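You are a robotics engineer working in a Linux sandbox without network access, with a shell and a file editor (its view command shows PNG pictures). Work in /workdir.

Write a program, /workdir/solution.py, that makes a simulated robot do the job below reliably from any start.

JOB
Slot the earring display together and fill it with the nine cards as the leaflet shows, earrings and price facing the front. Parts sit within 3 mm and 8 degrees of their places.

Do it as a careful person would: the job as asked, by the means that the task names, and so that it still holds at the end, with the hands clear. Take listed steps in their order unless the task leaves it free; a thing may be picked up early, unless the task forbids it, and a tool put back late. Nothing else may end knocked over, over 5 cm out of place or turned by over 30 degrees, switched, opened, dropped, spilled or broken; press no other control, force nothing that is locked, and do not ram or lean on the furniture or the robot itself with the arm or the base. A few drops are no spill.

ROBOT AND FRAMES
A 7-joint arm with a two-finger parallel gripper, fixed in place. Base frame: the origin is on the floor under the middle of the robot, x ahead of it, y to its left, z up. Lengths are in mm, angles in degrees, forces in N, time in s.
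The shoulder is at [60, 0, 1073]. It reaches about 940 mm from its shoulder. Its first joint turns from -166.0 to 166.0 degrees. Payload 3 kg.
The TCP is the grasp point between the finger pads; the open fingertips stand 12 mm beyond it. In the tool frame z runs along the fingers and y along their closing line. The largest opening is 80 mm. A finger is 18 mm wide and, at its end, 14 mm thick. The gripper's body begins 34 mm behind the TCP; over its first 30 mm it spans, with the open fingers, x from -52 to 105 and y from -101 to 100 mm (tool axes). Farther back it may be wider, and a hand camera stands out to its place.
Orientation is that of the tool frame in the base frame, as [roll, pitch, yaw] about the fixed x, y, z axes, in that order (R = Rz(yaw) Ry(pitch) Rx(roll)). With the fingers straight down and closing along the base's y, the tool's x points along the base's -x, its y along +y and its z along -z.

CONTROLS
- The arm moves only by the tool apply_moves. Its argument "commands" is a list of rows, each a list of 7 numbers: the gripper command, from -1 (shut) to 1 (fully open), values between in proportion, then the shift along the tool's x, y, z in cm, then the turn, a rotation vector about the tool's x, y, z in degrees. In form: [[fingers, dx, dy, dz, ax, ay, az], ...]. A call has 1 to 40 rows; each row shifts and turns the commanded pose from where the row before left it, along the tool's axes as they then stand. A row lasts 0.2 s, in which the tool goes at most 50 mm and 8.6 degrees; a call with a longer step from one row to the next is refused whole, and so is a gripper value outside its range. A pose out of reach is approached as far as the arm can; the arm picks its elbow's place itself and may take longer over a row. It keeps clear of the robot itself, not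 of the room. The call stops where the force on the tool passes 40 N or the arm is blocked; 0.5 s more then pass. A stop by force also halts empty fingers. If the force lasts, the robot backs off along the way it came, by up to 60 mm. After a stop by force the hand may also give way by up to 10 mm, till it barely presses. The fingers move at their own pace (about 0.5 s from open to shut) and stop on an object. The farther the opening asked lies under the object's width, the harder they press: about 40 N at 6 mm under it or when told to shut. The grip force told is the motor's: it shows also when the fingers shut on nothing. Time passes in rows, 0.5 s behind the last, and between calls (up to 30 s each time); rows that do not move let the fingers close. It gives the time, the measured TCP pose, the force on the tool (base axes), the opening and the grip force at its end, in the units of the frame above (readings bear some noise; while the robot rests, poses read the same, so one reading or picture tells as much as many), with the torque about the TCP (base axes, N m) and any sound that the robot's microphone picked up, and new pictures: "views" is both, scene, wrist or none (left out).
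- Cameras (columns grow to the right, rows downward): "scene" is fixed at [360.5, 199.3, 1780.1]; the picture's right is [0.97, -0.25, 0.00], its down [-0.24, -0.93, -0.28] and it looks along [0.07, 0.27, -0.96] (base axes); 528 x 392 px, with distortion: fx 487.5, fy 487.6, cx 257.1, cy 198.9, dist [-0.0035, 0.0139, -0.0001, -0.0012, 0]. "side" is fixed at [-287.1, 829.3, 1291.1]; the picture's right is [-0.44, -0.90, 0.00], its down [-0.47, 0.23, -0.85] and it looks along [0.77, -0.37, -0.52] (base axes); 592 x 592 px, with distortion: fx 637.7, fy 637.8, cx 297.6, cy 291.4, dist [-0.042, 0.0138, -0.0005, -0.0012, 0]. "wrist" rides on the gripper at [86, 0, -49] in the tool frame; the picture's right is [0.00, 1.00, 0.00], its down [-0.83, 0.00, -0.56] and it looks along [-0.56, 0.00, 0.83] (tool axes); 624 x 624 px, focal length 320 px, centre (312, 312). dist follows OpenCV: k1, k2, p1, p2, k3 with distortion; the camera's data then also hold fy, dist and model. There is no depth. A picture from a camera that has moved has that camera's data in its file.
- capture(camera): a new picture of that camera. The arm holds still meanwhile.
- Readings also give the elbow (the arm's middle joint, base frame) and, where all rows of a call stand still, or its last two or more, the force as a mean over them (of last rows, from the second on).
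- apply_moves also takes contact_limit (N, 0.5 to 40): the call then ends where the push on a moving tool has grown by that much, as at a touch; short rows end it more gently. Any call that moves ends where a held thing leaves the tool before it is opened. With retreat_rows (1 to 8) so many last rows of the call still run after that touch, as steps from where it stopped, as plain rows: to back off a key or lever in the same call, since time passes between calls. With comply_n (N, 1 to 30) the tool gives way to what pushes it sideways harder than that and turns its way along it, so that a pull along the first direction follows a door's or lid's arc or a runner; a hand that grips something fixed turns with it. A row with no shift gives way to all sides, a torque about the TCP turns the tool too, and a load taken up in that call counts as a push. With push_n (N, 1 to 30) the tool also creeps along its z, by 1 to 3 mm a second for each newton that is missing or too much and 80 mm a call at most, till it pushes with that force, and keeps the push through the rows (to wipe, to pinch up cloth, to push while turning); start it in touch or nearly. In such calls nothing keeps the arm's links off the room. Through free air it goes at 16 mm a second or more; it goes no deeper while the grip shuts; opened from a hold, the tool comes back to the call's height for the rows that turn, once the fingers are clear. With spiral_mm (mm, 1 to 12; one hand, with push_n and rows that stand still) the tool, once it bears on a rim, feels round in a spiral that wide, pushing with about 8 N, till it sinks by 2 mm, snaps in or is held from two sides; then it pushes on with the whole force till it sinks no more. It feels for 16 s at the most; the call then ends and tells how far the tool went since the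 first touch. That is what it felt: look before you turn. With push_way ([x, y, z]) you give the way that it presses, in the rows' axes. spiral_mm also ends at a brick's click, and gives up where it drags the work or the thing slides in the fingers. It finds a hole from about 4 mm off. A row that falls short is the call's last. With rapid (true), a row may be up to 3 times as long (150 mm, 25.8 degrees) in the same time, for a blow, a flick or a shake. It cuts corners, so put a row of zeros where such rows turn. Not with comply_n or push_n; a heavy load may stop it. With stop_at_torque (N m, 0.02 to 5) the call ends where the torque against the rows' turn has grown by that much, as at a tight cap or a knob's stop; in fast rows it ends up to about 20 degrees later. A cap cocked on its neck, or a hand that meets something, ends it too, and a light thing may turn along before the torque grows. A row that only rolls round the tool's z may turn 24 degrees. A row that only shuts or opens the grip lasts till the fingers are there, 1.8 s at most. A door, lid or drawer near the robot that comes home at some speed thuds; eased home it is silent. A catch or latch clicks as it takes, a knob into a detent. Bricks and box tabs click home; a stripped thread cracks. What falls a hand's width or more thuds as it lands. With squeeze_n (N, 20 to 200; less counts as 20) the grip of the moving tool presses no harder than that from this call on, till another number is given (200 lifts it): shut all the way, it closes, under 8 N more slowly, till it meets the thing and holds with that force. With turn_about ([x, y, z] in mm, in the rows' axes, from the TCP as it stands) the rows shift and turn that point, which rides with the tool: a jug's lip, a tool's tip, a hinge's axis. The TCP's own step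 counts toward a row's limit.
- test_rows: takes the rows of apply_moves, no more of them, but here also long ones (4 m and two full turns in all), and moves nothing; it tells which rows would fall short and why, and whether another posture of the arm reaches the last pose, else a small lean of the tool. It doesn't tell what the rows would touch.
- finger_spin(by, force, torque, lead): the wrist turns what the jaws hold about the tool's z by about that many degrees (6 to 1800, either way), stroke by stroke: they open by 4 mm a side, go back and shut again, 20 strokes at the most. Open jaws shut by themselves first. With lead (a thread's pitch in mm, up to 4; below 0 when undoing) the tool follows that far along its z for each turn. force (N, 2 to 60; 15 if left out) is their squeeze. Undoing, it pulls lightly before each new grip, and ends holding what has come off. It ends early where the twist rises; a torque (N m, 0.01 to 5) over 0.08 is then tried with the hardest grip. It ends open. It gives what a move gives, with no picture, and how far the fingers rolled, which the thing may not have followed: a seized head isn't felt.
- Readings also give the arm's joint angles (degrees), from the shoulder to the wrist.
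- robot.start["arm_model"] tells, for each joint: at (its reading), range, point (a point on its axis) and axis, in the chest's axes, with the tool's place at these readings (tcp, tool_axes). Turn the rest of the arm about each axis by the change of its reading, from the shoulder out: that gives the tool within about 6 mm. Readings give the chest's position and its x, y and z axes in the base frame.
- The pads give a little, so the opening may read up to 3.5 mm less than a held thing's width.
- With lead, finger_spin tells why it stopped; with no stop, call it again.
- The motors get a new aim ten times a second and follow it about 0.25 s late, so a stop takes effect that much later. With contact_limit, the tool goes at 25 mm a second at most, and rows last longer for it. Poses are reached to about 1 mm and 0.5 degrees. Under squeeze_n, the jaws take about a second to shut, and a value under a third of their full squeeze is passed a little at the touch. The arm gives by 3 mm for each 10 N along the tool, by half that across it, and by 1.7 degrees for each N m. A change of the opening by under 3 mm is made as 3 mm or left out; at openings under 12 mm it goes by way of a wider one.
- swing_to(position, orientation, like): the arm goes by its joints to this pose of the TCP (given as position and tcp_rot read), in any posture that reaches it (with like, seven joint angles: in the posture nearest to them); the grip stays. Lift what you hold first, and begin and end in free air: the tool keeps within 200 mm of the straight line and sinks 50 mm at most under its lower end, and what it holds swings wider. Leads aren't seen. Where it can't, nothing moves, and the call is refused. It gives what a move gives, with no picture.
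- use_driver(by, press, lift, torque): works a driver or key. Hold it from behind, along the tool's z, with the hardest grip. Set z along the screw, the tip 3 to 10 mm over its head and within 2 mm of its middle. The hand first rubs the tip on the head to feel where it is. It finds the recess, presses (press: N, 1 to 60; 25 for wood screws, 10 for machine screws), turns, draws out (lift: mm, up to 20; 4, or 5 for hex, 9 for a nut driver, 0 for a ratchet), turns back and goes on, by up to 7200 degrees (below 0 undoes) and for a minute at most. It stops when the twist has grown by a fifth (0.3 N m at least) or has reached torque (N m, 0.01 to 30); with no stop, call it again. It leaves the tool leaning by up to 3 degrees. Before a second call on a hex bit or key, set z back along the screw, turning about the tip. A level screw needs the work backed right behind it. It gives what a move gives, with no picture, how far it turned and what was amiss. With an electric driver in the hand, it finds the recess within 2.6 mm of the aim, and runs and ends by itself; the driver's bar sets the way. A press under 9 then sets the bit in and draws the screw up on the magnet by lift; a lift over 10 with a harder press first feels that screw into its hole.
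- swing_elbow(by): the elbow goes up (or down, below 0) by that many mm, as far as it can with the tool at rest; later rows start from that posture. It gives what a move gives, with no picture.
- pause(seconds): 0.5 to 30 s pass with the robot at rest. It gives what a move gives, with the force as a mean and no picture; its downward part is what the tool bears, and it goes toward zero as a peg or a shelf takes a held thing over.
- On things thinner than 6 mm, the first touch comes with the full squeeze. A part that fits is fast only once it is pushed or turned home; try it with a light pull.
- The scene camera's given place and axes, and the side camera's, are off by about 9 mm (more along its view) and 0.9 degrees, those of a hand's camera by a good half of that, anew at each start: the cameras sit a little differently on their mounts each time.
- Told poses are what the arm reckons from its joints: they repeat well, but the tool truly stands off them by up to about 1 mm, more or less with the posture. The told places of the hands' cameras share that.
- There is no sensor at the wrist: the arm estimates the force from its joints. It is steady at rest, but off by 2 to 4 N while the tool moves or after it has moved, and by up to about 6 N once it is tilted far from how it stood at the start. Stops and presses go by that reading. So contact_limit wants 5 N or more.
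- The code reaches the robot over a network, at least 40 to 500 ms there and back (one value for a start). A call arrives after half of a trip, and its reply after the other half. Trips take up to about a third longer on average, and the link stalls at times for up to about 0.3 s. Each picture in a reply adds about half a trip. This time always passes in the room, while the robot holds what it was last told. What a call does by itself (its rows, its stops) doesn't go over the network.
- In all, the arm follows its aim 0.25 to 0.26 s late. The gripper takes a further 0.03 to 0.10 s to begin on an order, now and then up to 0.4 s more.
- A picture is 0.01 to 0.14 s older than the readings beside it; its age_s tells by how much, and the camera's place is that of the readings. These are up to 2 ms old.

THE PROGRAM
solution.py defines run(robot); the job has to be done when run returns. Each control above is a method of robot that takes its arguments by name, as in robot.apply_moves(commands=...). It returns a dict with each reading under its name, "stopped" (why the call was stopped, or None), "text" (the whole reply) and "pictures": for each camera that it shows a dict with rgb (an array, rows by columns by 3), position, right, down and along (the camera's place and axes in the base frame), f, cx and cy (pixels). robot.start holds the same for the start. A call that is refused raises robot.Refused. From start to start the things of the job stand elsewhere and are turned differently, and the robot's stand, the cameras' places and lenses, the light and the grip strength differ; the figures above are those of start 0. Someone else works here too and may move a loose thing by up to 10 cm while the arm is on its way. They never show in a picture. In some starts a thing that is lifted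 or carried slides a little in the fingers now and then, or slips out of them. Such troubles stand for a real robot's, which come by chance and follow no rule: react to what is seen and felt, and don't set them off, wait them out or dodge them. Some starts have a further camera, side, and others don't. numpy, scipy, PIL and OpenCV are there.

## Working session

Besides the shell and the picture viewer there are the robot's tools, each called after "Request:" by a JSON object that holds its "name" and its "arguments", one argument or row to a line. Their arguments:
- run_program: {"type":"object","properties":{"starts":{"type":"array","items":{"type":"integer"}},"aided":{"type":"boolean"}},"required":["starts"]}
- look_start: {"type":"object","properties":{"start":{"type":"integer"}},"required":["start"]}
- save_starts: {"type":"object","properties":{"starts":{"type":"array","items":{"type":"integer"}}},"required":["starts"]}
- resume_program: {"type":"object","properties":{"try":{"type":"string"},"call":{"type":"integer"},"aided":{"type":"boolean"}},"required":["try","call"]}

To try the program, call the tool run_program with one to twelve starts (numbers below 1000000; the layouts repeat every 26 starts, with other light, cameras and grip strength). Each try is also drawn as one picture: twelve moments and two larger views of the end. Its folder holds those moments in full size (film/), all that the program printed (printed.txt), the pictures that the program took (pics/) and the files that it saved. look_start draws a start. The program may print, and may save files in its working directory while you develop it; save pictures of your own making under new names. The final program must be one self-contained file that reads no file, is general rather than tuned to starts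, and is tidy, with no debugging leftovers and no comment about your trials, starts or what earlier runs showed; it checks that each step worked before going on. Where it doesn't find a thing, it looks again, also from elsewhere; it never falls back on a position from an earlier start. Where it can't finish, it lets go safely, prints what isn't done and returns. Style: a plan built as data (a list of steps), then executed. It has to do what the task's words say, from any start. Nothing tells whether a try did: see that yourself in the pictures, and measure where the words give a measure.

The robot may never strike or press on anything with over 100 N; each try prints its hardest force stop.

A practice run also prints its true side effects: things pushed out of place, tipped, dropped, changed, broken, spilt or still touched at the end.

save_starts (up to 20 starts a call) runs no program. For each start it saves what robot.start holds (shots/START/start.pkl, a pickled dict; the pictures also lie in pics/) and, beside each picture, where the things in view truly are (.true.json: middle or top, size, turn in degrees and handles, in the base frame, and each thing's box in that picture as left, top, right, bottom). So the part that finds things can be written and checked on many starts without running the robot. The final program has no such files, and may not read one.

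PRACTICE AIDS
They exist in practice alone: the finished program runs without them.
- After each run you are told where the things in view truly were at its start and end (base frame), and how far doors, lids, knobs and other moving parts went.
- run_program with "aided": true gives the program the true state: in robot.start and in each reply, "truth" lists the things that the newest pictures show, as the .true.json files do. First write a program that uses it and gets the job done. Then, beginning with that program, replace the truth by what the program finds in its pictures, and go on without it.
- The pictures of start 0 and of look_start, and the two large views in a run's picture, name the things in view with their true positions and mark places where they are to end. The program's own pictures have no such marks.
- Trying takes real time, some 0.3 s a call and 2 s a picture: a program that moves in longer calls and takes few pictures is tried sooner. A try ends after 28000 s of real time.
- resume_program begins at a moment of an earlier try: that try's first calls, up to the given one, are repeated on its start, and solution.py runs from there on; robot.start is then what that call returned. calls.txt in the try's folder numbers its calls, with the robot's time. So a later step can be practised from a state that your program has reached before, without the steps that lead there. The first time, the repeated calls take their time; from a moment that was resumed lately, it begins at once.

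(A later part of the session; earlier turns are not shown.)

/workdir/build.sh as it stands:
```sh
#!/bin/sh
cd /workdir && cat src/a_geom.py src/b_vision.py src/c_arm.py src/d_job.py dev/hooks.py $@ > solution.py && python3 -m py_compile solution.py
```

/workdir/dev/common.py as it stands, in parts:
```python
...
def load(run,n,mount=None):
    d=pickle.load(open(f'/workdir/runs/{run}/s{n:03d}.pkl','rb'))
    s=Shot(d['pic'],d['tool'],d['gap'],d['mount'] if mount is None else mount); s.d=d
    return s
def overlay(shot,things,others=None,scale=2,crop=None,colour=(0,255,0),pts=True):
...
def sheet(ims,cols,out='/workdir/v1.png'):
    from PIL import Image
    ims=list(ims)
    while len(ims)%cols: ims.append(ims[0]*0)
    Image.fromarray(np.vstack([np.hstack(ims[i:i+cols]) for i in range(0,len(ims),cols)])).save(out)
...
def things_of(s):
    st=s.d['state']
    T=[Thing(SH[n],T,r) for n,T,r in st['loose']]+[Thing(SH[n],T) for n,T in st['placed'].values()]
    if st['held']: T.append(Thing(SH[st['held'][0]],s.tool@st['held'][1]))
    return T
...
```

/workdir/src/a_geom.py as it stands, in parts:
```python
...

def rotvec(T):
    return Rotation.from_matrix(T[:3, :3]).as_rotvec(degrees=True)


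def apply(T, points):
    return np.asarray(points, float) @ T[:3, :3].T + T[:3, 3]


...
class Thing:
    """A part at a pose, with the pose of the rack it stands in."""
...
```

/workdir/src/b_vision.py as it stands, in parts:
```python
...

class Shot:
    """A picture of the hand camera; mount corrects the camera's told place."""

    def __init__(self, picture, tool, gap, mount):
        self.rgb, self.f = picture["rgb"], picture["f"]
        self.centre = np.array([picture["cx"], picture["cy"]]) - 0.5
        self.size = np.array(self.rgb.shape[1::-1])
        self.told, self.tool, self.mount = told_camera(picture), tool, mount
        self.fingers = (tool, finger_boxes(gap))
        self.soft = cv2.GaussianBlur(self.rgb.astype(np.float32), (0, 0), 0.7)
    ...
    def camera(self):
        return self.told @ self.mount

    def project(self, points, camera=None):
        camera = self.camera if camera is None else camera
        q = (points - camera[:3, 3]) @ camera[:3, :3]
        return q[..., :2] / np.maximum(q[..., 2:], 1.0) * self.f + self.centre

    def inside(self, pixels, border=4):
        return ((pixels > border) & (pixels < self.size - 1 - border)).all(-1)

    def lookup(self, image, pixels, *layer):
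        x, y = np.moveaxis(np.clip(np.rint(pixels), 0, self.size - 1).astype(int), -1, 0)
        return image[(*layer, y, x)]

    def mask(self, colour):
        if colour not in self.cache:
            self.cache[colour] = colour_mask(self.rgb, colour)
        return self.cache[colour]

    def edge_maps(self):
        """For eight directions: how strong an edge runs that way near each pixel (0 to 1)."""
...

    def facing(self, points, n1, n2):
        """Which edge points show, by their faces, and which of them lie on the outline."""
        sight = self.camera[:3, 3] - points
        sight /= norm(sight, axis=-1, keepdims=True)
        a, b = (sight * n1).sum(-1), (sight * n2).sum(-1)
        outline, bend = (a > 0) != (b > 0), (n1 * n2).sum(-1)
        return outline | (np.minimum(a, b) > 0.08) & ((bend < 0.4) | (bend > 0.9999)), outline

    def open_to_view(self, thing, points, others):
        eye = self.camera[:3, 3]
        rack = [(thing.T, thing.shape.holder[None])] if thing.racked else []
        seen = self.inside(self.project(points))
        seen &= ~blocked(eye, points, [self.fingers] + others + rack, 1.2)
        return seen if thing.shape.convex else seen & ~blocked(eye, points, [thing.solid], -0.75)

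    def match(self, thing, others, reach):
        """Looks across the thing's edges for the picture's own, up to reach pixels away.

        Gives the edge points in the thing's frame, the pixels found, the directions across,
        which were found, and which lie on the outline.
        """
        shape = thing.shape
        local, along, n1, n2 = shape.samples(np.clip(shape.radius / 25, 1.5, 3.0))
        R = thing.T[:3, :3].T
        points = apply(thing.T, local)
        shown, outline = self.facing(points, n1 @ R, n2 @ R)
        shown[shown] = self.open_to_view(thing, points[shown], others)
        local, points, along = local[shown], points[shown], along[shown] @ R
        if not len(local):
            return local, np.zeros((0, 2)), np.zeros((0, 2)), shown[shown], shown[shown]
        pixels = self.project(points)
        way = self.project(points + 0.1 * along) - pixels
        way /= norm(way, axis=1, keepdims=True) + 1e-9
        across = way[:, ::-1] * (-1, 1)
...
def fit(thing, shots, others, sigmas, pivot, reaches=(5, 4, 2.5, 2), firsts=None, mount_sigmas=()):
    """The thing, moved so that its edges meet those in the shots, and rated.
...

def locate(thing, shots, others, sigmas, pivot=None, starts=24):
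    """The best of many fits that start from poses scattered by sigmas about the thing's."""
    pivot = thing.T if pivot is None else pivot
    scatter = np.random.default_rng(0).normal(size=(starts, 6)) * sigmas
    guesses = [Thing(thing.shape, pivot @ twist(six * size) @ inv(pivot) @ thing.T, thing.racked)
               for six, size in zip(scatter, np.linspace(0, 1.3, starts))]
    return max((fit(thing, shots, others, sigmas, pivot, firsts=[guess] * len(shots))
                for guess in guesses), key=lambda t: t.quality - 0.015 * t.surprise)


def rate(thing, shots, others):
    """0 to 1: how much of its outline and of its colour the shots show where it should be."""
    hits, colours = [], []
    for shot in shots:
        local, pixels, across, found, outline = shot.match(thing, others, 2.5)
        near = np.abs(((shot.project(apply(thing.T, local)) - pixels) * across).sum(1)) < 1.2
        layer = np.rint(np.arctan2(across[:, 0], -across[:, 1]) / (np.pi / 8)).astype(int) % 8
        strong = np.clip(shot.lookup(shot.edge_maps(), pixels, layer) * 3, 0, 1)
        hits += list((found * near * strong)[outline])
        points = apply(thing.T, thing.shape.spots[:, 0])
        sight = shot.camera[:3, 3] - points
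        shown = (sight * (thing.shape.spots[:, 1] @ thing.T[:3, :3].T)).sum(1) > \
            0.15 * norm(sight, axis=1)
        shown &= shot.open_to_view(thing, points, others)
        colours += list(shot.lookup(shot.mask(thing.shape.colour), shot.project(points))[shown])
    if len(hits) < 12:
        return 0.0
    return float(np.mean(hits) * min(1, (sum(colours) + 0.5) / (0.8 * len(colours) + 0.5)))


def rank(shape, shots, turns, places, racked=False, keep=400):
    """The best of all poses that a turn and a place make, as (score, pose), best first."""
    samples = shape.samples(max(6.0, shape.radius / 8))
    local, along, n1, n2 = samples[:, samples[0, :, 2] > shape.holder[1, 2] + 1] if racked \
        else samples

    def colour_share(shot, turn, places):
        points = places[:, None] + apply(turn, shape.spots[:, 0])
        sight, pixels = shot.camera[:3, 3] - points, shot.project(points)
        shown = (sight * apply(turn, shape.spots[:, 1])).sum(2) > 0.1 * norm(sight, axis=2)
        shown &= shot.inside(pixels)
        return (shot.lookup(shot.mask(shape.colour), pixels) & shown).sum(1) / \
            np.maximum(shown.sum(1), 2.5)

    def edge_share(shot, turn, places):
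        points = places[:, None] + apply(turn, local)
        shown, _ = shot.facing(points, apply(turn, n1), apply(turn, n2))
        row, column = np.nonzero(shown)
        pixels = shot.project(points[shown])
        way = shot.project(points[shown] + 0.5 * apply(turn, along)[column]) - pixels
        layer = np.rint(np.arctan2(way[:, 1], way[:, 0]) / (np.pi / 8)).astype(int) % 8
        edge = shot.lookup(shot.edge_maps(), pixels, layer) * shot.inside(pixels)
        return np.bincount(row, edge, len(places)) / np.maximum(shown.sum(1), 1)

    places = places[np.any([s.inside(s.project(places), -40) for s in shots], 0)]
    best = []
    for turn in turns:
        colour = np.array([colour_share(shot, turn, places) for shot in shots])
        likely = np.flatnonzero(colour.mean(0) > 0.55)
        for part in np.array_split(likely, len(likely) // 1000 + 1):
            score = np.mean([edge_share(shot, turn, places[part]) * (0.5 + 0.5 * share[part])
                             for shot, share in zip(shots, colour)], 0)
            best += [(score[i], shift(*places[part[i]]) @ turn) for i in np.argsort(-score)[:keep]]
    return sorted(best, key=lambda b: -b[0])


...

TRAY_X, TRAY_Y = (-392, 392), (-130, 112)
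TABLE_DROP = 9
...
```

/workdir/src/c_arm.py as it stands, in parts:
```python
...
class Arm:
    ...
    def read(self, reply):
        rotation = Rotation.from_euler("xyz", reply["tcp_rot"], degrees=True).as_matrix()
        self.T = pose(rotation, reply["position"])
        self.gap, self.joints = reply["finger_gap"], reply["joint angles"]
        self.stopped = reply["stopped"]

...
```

```bash
cd /workdir && cp -r src src_v1 && python3 - <<'E'
import re
p='src/b_vision.py'; s=open(p).read()
old=s[s.index("    def facing(self"):s.index("    def open_to_view")]
s=s.replace(old,'')
s=s.replace('''class Shot:
''','''def facing(sight, n1, n2):
    """Which edge points show, by their faces, and which of them lie on the outline."""
    sight = sight / norm(sight, axis=-1, keepdims=True)
    a, b = (sight * n1).sum(-1), (sight * n2).sum(-1)
    outline, bend = (a > 0) != (b > 0), (n1 * n2).sum(-1)
    return outline | (np.minimum(a, b) > 0.08) & ((bend < 0.4) | (bend > 0.9999)), outline


class Shot:
''')
s=s.replace("self.facing(points, n1 @ R, n2 @ R)","facing(self.camera[:3, 3] - points, n1 @ R, n2 @ R)")
s=s.replace('''    def match(self, thing''','''    def sights(self, poses, local):
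        """For each pose: the ways from its points to the camera, in its frame, and their pixels."""
        R, place = poses[:, :3, :3], poses[:, None, :3, 3]
        return (self.camera[:3, 3] - place) @ R - local, \\
            self.project(local @ R.transpose(0, 2, 1) + place)

    def colour_share(self, colour, spots, poses):
        sight, pixels = self.sights(poses, spots[:, 0])
        shown = (sight * spots[:, 1]).sum(2) > 0.1 * norm(sight, axis=2)
        shown &= self.inside(pixels)
        return (self.lookup(self.mask(colour), pixels) & shown).sum(1) / \\
            np.maximum(shown.sum(1), 2.5)

    def edge_share(self, samples, poses):
        local, along, n1, n2 = samples
        sight, pixels = self.sights(poses, local)
        shown, _ = facing(sight, n1, n2)
        way = (self.sights(poses, local + 0.5 * along)[1] - pixels)[shown]
        layer = np.rint(np.arctan2(way[:, 1], way[:, 0]) / (np.pi / 8)).astype(int) % 8
        edge = self.lookup(self.edge_maps(), pixels[shown], layer) * self.inside(pixels[shown])
        return np.bincount(np.nonzero(shown)[0], edge, len(poses)) / np.maximum(shown.sum(1), 1)

    def match(self, thing''')
old=s[s.index("def locate("):s.index("def rate(")]
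s=s.replace(old,'''def locate(thing, shots, others, sigmas, pivot=None, tries=1500):
    """The thing where the shots show it best, within about sigmas of where it was thought to be."""
    shape, pivot = thing.shape, thing.T if pivot is None else pivot
    samples = shape.samples(max(3.0, shape.radius / 12))
    views = [(shot, samples[:, shot.open_to_view(thing, apply(thing.T, samples[0]), others)])
             for shot in shots]
    random, kept = np.random.default_rng(0), np.zeros((1, 6))
    for size in (1.3, 0.5, 0.2):
        moves = kept[random.integers(len(kept), size=tries)] + random.normal(0, size, (tries, 6))
        moves = np.concatenate([kept, moves])
        poses = pivot @ twists(moves * sigmas) @ inv(pivot) @ thing.T
        score = np.mean([shot.edge_share(shown, poses)
                         * (0.5 + 0.5 * shot.colour_share(shape.colour, shape.spots, poses))
                         for shot, shown in views], 0) - 0.01 * norm(moves, axis=1)
        best = np.argsort(-score)
        kept = moves[best[:40]]
    guesses = [thing.T, *islice(distinct(poses[best], shape, 1.5), 5)]
    return max((fit(thing, shots, others, sigmas, pivot,
                    firsts=[Thing(shape, T, thing.racked)] * len(shots)) for T in guesses),
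               key=lambda t: t.quality - 0.015 * t.surprise)


''')
old=s[s.index("def rank("):s.index("TRAY_X, TRAY_Y")]
s=s.replace(old,'''def rank(shape, shots, turns, places, racked=False, keep=400):
    """The likely ones of all poses that a turn and a place make, best first."""
    samples = shape.samples(max(6.0, shape.radius / 8))
    if racked:
        samples = samples[:, samples[0, :, 2] > shape.holder[1, 2] + 1]
    places = places[np.any([s.inside(s.project(places), -40) for s in shots], 0)]
    best = []
    for turn in turns:
        poses = np.repeat(turn[None], len(places), 0)
        poses[:, :3, 3] += places
        colour = np.array([shot.colour_share(shape.colour, shape.spots, poses) for shot in shots])
        likely = np.flatnonzero(colour.mean(0) > 0.55)
        for part in np.array_split(likely, len(likely) // 1000 + 1):
            score = np.mean([shot.edge_share(samples, poses[part]) * (0.5 + 0.5 * share[part])
                             for shot, share in zip(shots, colour)], 0)
            best += [(score[i], poses[part[i]].copy()) for i in np.argsort(-score)[:keep]]
    return [T for _, T in sorted(best, key=lambda b: -b[0])[:5000]]


def distinct(ranked, shape, apart):
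    """Those poses of a ranking that lie farther than apart from all better ones."""
    marks = np.full((1, 2, 3), np.inf)
    for T in ranked:
        mark = apply(T, [shape.middle, shape.middle + (0, 0, 20)])
        if norm(mark - marks, axis=2).max(1).min() > apart:
            marks = np.concatenate([marks, mark[None]])
            yield T


''')
open(p,'w').write(s)
p='src/a_geom.py'; s=open(p).read()
s=s.replace('''def rotvec(T):''','''def twists(sixes):
    T = np.repeat(np.eye(4)[None], len(sixes), 0)
    T[:, :3, :3] = Rotation.from_rotvec(sixes[:, 3:], degrees=True).as_matrix()
    T[:, :3, 3] = sixes[:, :3]
    return T


def rotvec(T):''')
open(p,'w').write(s)
E
cat > dev/t2.py <<'E'
exec(open('/workdir/dev/common.py').read())
import re
run=sys.argv[1]
for line in open(f'/workdir/runs/{run}/log.txt'):
    m=re.match(r'\[s(\d+) c\d+\] (==|look|check) (.*)',line)
    if not m: continue
    if m[2]=='==': name=[w for w in m[3].split() if w in('side','rail','cone','plaque','pink','teal','black')][0]; continue
    s=load(run,int(m[1])); T=things_of(s); D=s.d['state']['tray']
    if m[2]=='look': t=min((t for t in T[:len(s.d['state']['loose'])] if name in t.shape.name),key=lambda t:norm((t.middle-s.tool[:3,3]-(D[:3,1]*50 if t.shape.width<10 else 0))[:2]))
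    else: t=T[-1]
    sig={'side':(2,2,.4,1,.1,.5),'rail':(3,3,.4,.3,.2,2),'cone':(3,3,.4,.2,.2,.01),'plaque':(2,2,.4,2,.1,.5)}.get(name,(1.5,1.5,.4,2.5,.1,.5))
    if m[2]=='check': sig=(1, 1, 1.5, 3 if t.shape.width < 5 else 1, 0.5, 0.5)
    t0=time.time(); f=locate(t,[s],[o.solid for o in T if o is not t],sig)
    off=inv(D if m[2]=='look' else t.T)@f.T
    print(m[1],name,m[2],off[:3,3].round(1),rotvec(off).round(1),'%.2f'%f.quality,'%.1fs'%(time.time()-t0),'| old',m[3])
E
python3 dev/t2.py 011_start1
```

```text
9 side look [-274.7   49.3    0.1] [-0.1  0.  -0.1] 0.94 0.4s | old (-274.7 49.2 0.1) (-0.1 0.0 -0.1) 0.94
11 side check [-0.1  0.1 -0.9] [ 0.  -0.  -0.1] 0.88 0.3s | old (-0.0 0.1 -0.9) (0.0 -0.0 -0.1) 0.90
12 side look [-274.4   93.6   -0.6] [-0.2  0.  -0.2] 0.80 0.3s | old (-274.4 93.6 -0.6) (-0.1 0.0 -0.2) 0.80
14 side check [-0.2  0.2 -0.6] [ 0.1 -0.1  0.1] 0.86 0.3s | old (-0.2 0.2 -0.6) (0.1 -0.1 0.1) 0.86
15 rail look [-271.2  -90.9    0.3] [ 0.  -0.1  1. ] 1.00 0.4s | old (-271.5 -90.9 0.3) (0.0 -0.1 1.0) 1.00
17 rail check [ 0.1  0.7 -0. ] [ 0.  -0.1 -0.1] 0.99 0.3s | old (0.1 0.7 -0.0) (0.0 -0.1 -0.1) 0.99
18 rail look [-271.3  -45.7    0.4] [ 0.  -0.1 -1. ] 1.00 0.4s | old (-271.3 -45.7 0.4) (0.0 -0.1 -1.0) 1.00
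20 rail check [ 0.1 -0.   0.3] [ 0.3 -0.1  0.2] 1.00 0.4s | old (0.1 -0.0 0.3) (0.2 -0.1 0.2) 1.00
21 rail look [-271.8   -0.7    0.4] [ 0.1 -0.1 -0. ] 1.00 0.4s | old (-271.8 -0.8 0.3) (0.1 -0.1 0.0) 1.00
23 rail check [ 0.7 -0.3  0.2] [ 0.1 -0.   0.1] 0.98 0.4s | old (0.6 -0.2 0.3) (0.1 -0.1 0.1) 0.98
24 cone look [ 180.5 -107.2   -0.4] [-0.  0. -0.] 0.96 0.8s | old (180.5 -107.2 -0.4) (-0.0 0.0 -0.0) 0.96
26 cone check [ 0.1 -0.1 -0.2] [-0.2  0.1 -0. ] 0.87 0.6s | old (0.1 -0.1 -0.2) (-0.2 0.1 -0.0) 0.89
27 cone look [ 225.3 -110.1   -0.3] [ 0.  -0.1  0. ] 0.99 0.7s | old (225.3 -110.0 -0.3) (0.0 -0.1 0.0) 1.00
29 cone check [-0.6  0.4 -0.6] [-0.1  0.2 -0. ] 0.82 0.6s | old (-0.6 0.3 -0.5) (0.0 0.2 -0.0) 0.86
30 plaque look [275.5 -54.2   0. ] [ 1.1  0.  -0.1] 1.00 0.3s | old (275.4 -54.3 0.0) (0.9 0.0 -0.1) 1.00
32 plaque check [-0.3 -0.1 -0. ] [ 0.5 -0.  -0.2] 1.00 0.3s | old (-0.3 -0.1 -0.0) (0.5 -0.0 -0.2) 1.00
34 pink look [199.9  -4.6  -0.1] [ 5.2  0.  -0.1] 1.00 0.3s | old (199.9 -4.6 -0.1) (5.2 0.0 -0.1) 1.00
36 pink check [-0.  -0.2 -0.5] [ 4.5 -0.1 -0.1] 1.00 0.3s | old (-0.6 -0.1 2.3) (4.3 -0.2 0.0) 0.60
37 teal look [275.8  -4.8  -0.3] [ 5.   0.  -0.3] 1.00 0.3s | old (275.8 -4.7 -0.3) (5.1 0.0 -0.3) 1.00
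39 teal check [-0.5 -0.4  2. ] [ 4.3 -0.  -0. ] 0.60 0.3s | old (-0.5 -0.2 0.6) (-4.6 0.0 -0.0) 0.13
40 black look [349.4  -4.2   0.2] [4.8 0.  0.2] 0.98 0.3s | old (349.4 -4.3 0.2) (4.8 0.0 0.2) 0.98
42 black check [ 0.3  0.1 -1.2] [ 4.6  0.1 -0.2] 1.00 0.3s | old (0.4 -0.9 -0.5) (3.0 0.4 0.1) 0.29
43 pink look [203.   39.2   0.3] [ 1.1  0.  -0.2] 0.73 0.3s | old (203.3 38.9 0.3) (0.9 0.0 -0.2) 0.67
45 pink check [-0.3 -0.4 -0.3] [ 4.1  0.  -0.3] 0.99 0.3s | old (-0.4 -1.5 0.8) (2.4 0.3 0.1) 0.32
46 teal look [275.5  44.6  -0. ] [ 4.8  0.  -0.2] 1.00 0.3s | old (275.5 44.6 -0.0) (4.8 0.0 -0.2) 1.00
48 teal check [ 0.1  0.  -0.6] [ 4.  -0.1 -0.2] 1.00 0.3s | old (-0.4 0.1 2.0) (3.8 -0.1 -0.1) 0.74
49 black look [350.8  44.3  -0.3] [ 5.1  0.  -0.3] 1.00 0.3s | old (350.8 44.3 -0.3) (5.1 0.0 -0.3) 1.00
51 black check [ 0.4  0.2 -1.1] [ 4.2 -0.  -0.1] 0.99 0.3s | old (-0.2 0.3 1.4) (4.1 -0.1 0.0) 0.61
52 pink look [200.2  93.6  -0. ] [ 5.1 -0.  -0.3] 0.98 0.3s | old (200.2 93.6 -0.0) (5.2 -0.0 -0.3) 0.98
54 pink check [0.  0.4 1.6] [ 4.  -0.1 -0.1] 0.80 0.3s | old (0.1 0.4 1.8) (4.1 -0.1 -0.0) 0.79
55 teal look [275.4  93.5  -0.1] [ 5.1  0.  -0.3] 0.99 0.4s | old (275.3 93.5 -0.1) (5.1 0.0 -0.3) 1.00
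57 teal check [-0.1 -0.3 -0.2] [ 4.2 -0.  -0.2] 0.99 0.3s | old (-0.3 -1.4 1.5) (2.5 0.2 0.7) 0.70
58 black look [350.5  94.7  -0.1] [ 7.1  0.  -0.2] 0.69 0.3s | old (348.9 93.9 0.1) (5.3 0.0 0.3) 0.66
60 black check [-0.6  0.   1.2] [ 4.1 -0.4  0.2] 0.57 0.3s | old (0.1 -0.6 -0.7) (2.6 0.2 0.1) 0.25
```

```bash
cd /workdir && python3 - <<'E'
p='src/b_vision.py'; s=open(p).read()
s=s.replace('''        shown, _ = facing(sight, n1, n2)
''','''        shown, outline = facing(sight, n1, n2)
        weight = 0.4 * shown + 0.6 * outline
''')
s=s.replace('''        return np.bincount(np.nonzero(shown)[0], edge, len(poses)) / np.maximum(shown.sum(1), 1)''','''        return np.bincount(np.nonzero(shown)[0], edge * weight[shown], len(poses)) / \\
            np.maximum(weight.sum(1), 1)''')
s=s.replace('''    return max((fit(thing, shots, others, sigmas, pivot,
                    firsts''','''    return max((fit(thing, shots, others, sigmas, pivot, (3, 2.5, 2, 2),
                    firsts''')
open(p,'w').write(s)
E
python3 dev/t2.py 011_start1 | tail -18;  python3 dev/t2.py 011_start11
```

```text
34 pink look [200.   -4.7  -0.1] [ 5.2  0.  -0.1] 1.00 0.3s | old (199.9 -4.6 -0.1) (5.2 0.0 -0.1) 1.00
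36 pink check [-0.  -0.2 -0.5] [ 4.5 -0.1 -0.1] 0.99 0.3s | old (-0.6 -0.1 2.3) (4.3 -0.2 0.0) 0.60
37 teal look [275.8  -4.8  -0.3] [ 5.   0.  -0.3] 1.00 0.3s | old (275.8 -4.7 -0.3) (5.1 0.0 -0.3) 1.00
39 teal check [ 0.1 -0.4 -0.8] [ 4.5  0.  -0.2] 0.99 0.3s | old (-0.5 -0.2 0.6) (-4.6 0.0 -0.0) 0.13
40 black look [349.3  -4.2   0.2] [4.8 0.  0.2] 0.98 0.3s | old (349.4 -4.3 0.2) (4.8 0.0 0.2) 0.98
42 black check [ 0.3  0.  -1.2] [ 4.6  0.1 -0.2] 1.00 0.3s | old (0.4 -0.9 -0.5) (3.0 0.4 0.1) 0.29
43 pink look [203.   39.2   0.3] [ 1.1  0.  -0.2] 0.72 0.3s | old (203.3 38.9 0.3) (0.9 0.0 -0.2) 0.67
45 pink check [-0.3 -0.5 -0.3] [ 4.1  0.  -0.3] 0.99 0.3s | old (-0.4 -1.5 0.8) (2.4 0.3 0.1) 0.32
46 teal look [275.5  44.6  -0. ] [ 4.8  0.  -0.2] 1.00 0.4s | old (275.5 44.6 -0.0) (4.8 0.0 -0.2) 1.00
48 teal check [ 0.1  0.  -0.6] [ 4.  -0.1 -0.2] 1.00 0.3s | old (-0.4 0.1 2.0) (3.8 -0.1 -0.1) 0.74
49 black look [350.8  44.3  -0.3] [ 5.1  0.  -0.3] 1.00 0.3s | old (350.8 44.3 -0.3) (5.1 0.0 -0.3) 1.00
51 black check [ 0.4  0.2 -1.1] [ 4.2 -0.  -0.1] 0.99 0.3s | old (-0.2 0.3 1.4) (4.1 -0.1 0.0) 0.61
52 pink look [200.2  93.6  -0. ] [ 5.2 -0.  -0.3] 0.98 0.3s | old (200.2 93.6 -0.0) (5.2 -0.0 -0.3) 0.98
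54 pink check [0.1 0.4 1.7] [ 4.1 -0.1  0. ] 0.79 0.3s | old (0.1 0.4 1.8) (4.1 -0.1 -0.0) 0.79
55 teal look [275.4  93.6  -0.1] [ 5.1  0.  -0.3] 0.99 0.3s | old (275.3 93.5 -0.1) (5.1 0.0 -0.3) 1.00
57 teal check [-0.1 -0.3 -0.2] [ 4.2 -0.  -0.2] 0.99 0.3s | old (-0.3 -1.4 1.5) (2.5 0.2 0.7) 0.70
58 black look [350.7  92.7  -0.5] [ 5.4  0.1 -0.4] 0.97 0.3s | old (348.9 93.9 0.1) (5.3 0.0 0.3) 0.66
60 black check [ 0.  -0.1 -1.2] [ 4.2 -0.2  0.1] 0.95 0.3s | old (0.1 -0.6 -0.7) (2.6 0.2 0.1) 0.25
9 side look [-274.8   49.5    0.3] [0.2 0.  0. ] 0.88 0.3s | old (-274.8 49.5 0.3) (0.2 0.0 0.0) 0.88
11 side check [-0.5  0.3 -0.6] [ 0.  -0.1  0.2] 0.87 0.3s | old (-0.4 0.3 -0.6) (0.0 -0.1 0.2) 0.88
12 side look [-274.8   94.7   -0. ] [ 0.1 -0.  -0.1] 0.69 0.3s | old (-274.9 94.7 -0.0) (0.1 -0.0 -0.1) 0.69
14 side check [ 0.3  0.4 -0.5] [ 0.1 -0.  -0.2] 0.91 0.3s | old (0.3 0.3 -0.5) (-0.1 0.0 -0.2) 0.91
15 rail look [-271.4  -90.2    0.4] [ 0.  -0.2  1. ] 1.00 0.4s | old (-271.0 -90.2 0.5) (0.0 -0.1 1.0) 1.00
17 rail check [0.4 0.3 0.8] [ 0.1 -0.1 -0.1] 0.99 0.4s | old (0.4 0.3 0.8) (0.1 -0.1 -0.1) 0.99
18 rail look [-271.2  -45.3    0.4] [-0.1 -0.2 -1. ] 1.00 0.4s | old (-271.0 -45.3 0.5) (-0.1 -0.1 -1.0) 1.00
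20 rail check [-0.1  0.7  0.7] [ 0.  -0.1  0.1] 0.96 0.4s | old (-0.1 0.7 0.8) (0.0 -0.1 0.1) 0.96
21 rail look [-271.    -0.5    0.6] [ 0.1 -0.1  0. ] 1.00 0.4s | old (-271.3 -0.5 0.5) (0.1 -0.1 0.0) 1.00
23 rail check [-0.   0.8  0.3] [-0.1 -0.  -0. ] 0.99 0.4s | old (-0.0 0.8 0.3) (-0.1 -0.0 -0.0) 0.99
24 cone look [ 126.3 -117.7   -0.2] [ 0.1  0.1 -0. ] 0.98 0.8s | old (126.3 -117.7 -0.2) (0.1 0.1 -0.0) 0.98
26 cone check [ 0.3 -0.1  0.1] [ 0.1 -0.  -0. ] 0.93 0.7s | old (0.3 -0.0 0.1) (0.1 -0.0 -0.0) 0.94
27 cone look [292.2 -86.5   0.2] [ 0.1 -0.  -0. ] 0.99 0.8s | old (292.2 -86.5 0.2) (0.1 -0.0 -0.0) 0.99
29 cone check [ 0.  -0.1  0.1] [0.4 0.2 0. ] 0.98 0.7s | old (0.0 -0.2 0.1) (0.4 0.2 0.0) 0.98
30 plaque look [275.2 -54.3   0. ] [1.1 0.  0.1] 1.00 0.3s | old (275.2 -54.3 0.0) (1.1 0.0 0.1) 1.00
32 plaque check [-0.1  0.5  0.2] [ 0.1 -0.  -0.1] 1.00 0.3s | old (-0.1 0.3 0.1) (-0.3 0.0 -0.1) 1.00
34 pink look [199.9  -4.5   0. ] [ 5.2 -0.  -0. ] 1.00 0.3s | old (199.9 -4.5 0.0) (5.2 -0.0 -0.0) 1.00
36 pink check [ 0.1 -0.4 -0.6] [ 4.3 -0.1  0. ] 1.00 0.3s | old (-0.6 -0.4 2.4) (4.1 -0.2 0.2) 0.61
37 teal look [275.   -5.5  -0.1] [ 5.3  0.  -0.2] 1.00 0.4s | old (275.0 -5.4 -0.0) (5.4 0.0 -0.2) 1.00
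39 teal check [ 0.2  0.1 -0.1] [ 4.3 -0.1 -0. ] 0.99 0.3s | old (-0.5 0.2 2.6) (4.1 -0.3 0.2) 0.60
40 black look [348.3  -5.9  -0. ] [5.2 0.  0. ] 0.60 0.3s | old (350.2 -5.6 -0.2) (5.3 0.0 -0.1) 0.75
42 black check [ 0.5  0.1 -1.3] [ 4.3  0.1 -0.1] 0.98 0.3s | old (-0.1 0.2 1.5) (4.1 -0.1 0.0) 0.57
43 pink look [199.8  93.5   0.1] [ 5.2 -0.  -0.2] 0.98 0.3s | old (200.0 93.3 0.1) (5.0 -0.0 -0.2) 0.97
45 pink check [-0.4 -0.1  1.8] [ 3.9 -0.2  0. ] 0.58 0.3s | old (-0.3 -0.2 1.5) (3.7 -0.1 0.1) 0.59
46 teal look [274.5  44.4  -0.6] [ 5.6  0.  -0.2] 0.99 0.3s | old (274.2 46.5 -0.3) (7.3 -0.0 -0.1) 0.82
48 teal check [ 0.3  0.1 -0.6] [ 4.3 -0.1 -0. ] 1.00 0.3s | old (-0.3 0.2 2.4) (4.1 -0.2 0.1) 0.61
49 black look [352.1  43.3  -0.1] [9.3 0.  0.3] 0.49 0.3s | old (350.1 44.6 0.1) (7.0 0.0 0.3) 0.51
51 black check [ 0.3  0.3 -1.3] [ 4.4  0.1 -0.1] 0.94 0.3s | old (-0.1 0.2 1.4) (3.8 -0.2 0.1) 0.53
```

```bash
cd /workdir && cat > dev/t3.py <<'E'
exec(open('/workdir/dev/common.py').read())
ims=[]
for a in sys.argv[1:]:
    run,n,name,kind=a.split(':'); s=load(run,int(n)); T=things_of(s); D=s.d['state']['tray']
    if kind=='look': t=min((t for t in T[:len(s.d['state']['loose'])] if name in t.shape.name),key=lambda t:norm((t.middle-s.tool[:3,3]-(D[:3,1]*50 if t.shape.width<10 else 0))[:2]))
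    else: t=T[-1]
    sig={'side':(2,2,.4,1,.1,.5),'rail':(3,3,.4,.3,.2,2),'cone':(3,3,.4,.2,.2,.01),'plaque':(2,2,.4,2,.1,.5)}.get(name,(1.5,1.5,.4,2.5,.1,.5))
    if kind=='check': sig=(1, 1, 1.5, 3 if t.shape.width < 5 else 1, 0.5, 0.5)
    oth=[o.solid for o in T if o is not t]
    f=locate(t,[s],oth,sig); print(a,(inv(D)@f.T)[:3,3],rotvec(inv(D)@f.T),f.quality)
    ims.append(overlay(s,[f],oth,2,(f.middle,130)))
sheet(ims,3)
E
python3 dev/t3.py 011_start11:40:black:look 011_start11:45:pink:check 011_start11:49:black:look 011_start11:12:side:look 011_start1:54:pink:check 011_start1:58:black:look
```

```text
011_start11:40:black:look [348.35  -5.93  -0.  ] [5.18 0.   0.03] 0.6038088798522949
011_start11:45:pink:check [69.17 12.51 67.71] [ 4.14 -0.49 -0.04] 0.5834897756576538
011_start11:49:black:look [352.13  43.34  -0.05] [9.28 0.03 0.34] 0.48747425925904425
011_start11:12:side:look [-274.84   94.7    -0.  ] [ 0.1  -0.01 -0.05] 0.6909390091896057
011_start1:54:pink:check [ 0.19 51.92 97.15] [ 4.22 -0.07 -0.05] 0.790123462677002
011_start1:58:black:look [350.74  92.71  -0.47] [ 5.37  0.05 -0.4 ] 0.9743589758872986
```

View /workdir/v1.png

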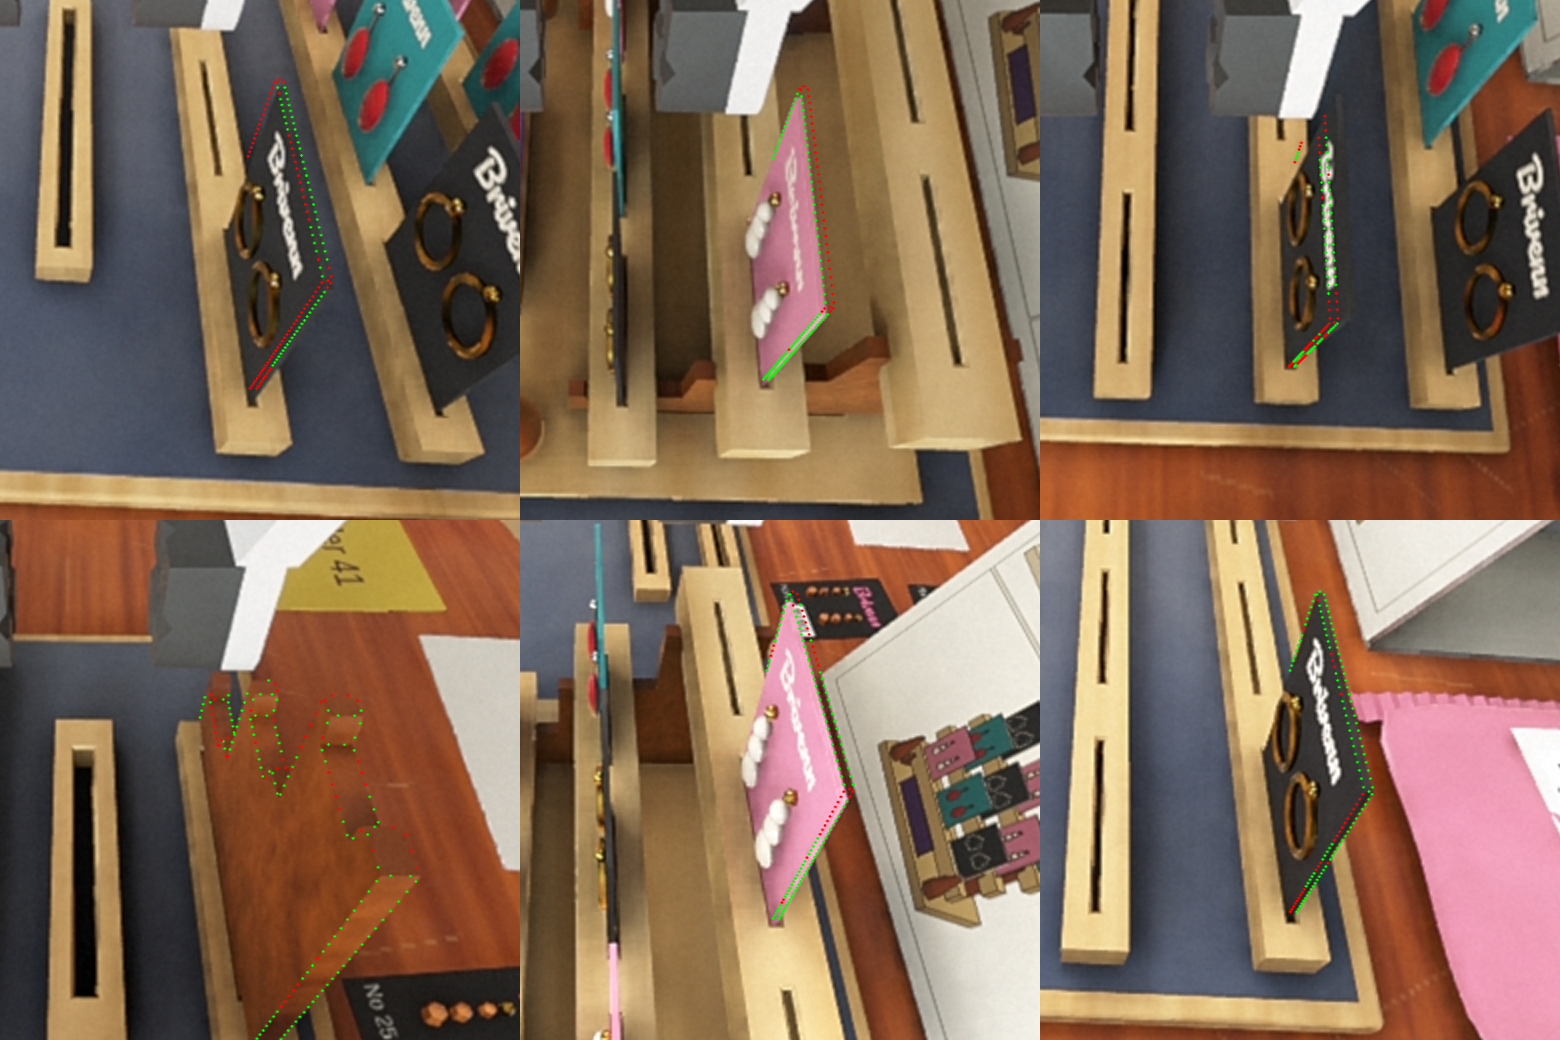

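```bash
cd /workdir && cat > dev/t4.py <<'E'
exec(open('/workdir/dev/common.py').read())
ims=[]
for run,n in (('011_start11',49),('011_start11',12),('011_start1',58),('011_start2',8),('011_start3',9),('007_start13',11),('007_start17',11),('007_start22',11),('007_start25',12)):
    s=load(run,n)
    img=np.log(cv2.GaussianBlur(s.rgb.astype(np.float32),(0,0),0.95)+25)
    G=[cv2.Sobel(img,cv2.CV_32F,*d)/4 for d in ((1,0),(0,1))]
    g=np.concatenate([a[::3,::3].reshape(-1,3) for a in G])
    for k in range(6):
        C=g.T@g/len(g)+1e-6*np.eye(3); W=np.linalg.cholesky(inv(C)); g=g[norm(g@W,axis=1)<3.5]
    w,v=np.linalg.eigh(C); print(run,n,len(g),np.sqrt(w)*100,v[:,2])
    mag=np.sqrt(sum(((a@W)**2).sum(2) for a in G))
    ims.append(np.dstack([np.clip(mag*16,0,255).astype(np.uint8)]*3)[::-1,::-1])
sheet(ims,3)
E
python3 dev/t4.py
```

```text
011_start11 49 62984 [0.33 0.64 2.33] [-0.5  -0.6  -0.63]
011_start11 12 64022 [0.36 0.62 2.37] [-0.51 -0.6  -0.62]
011_start1 58 61881 [0.3  0.54 2.02] [-0.49 -0.62 -0.61]
011_start2 8 58262 [0.23 0.45 1.96] [-0.49 -0.58 -0.65]
011_start3 9 62789 [0.3  0.59 2.19] [-0.46 -0.59 -0.67]
007_start13 11 62474 [0.46 0.71 2.66] [-0.48 -0.57 -0.67]
007_start17 11 59800 [0.32 0.58 2.25] [-0.48 -0.58 -0.65]
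007_start22 11 58819 [0.3  0.54 1.98] [-0.46 -0.59 -0.67]
007_start25 12 62318 [0.45 0.84 2.89] [-0.45 -0.59 -0.67]
```

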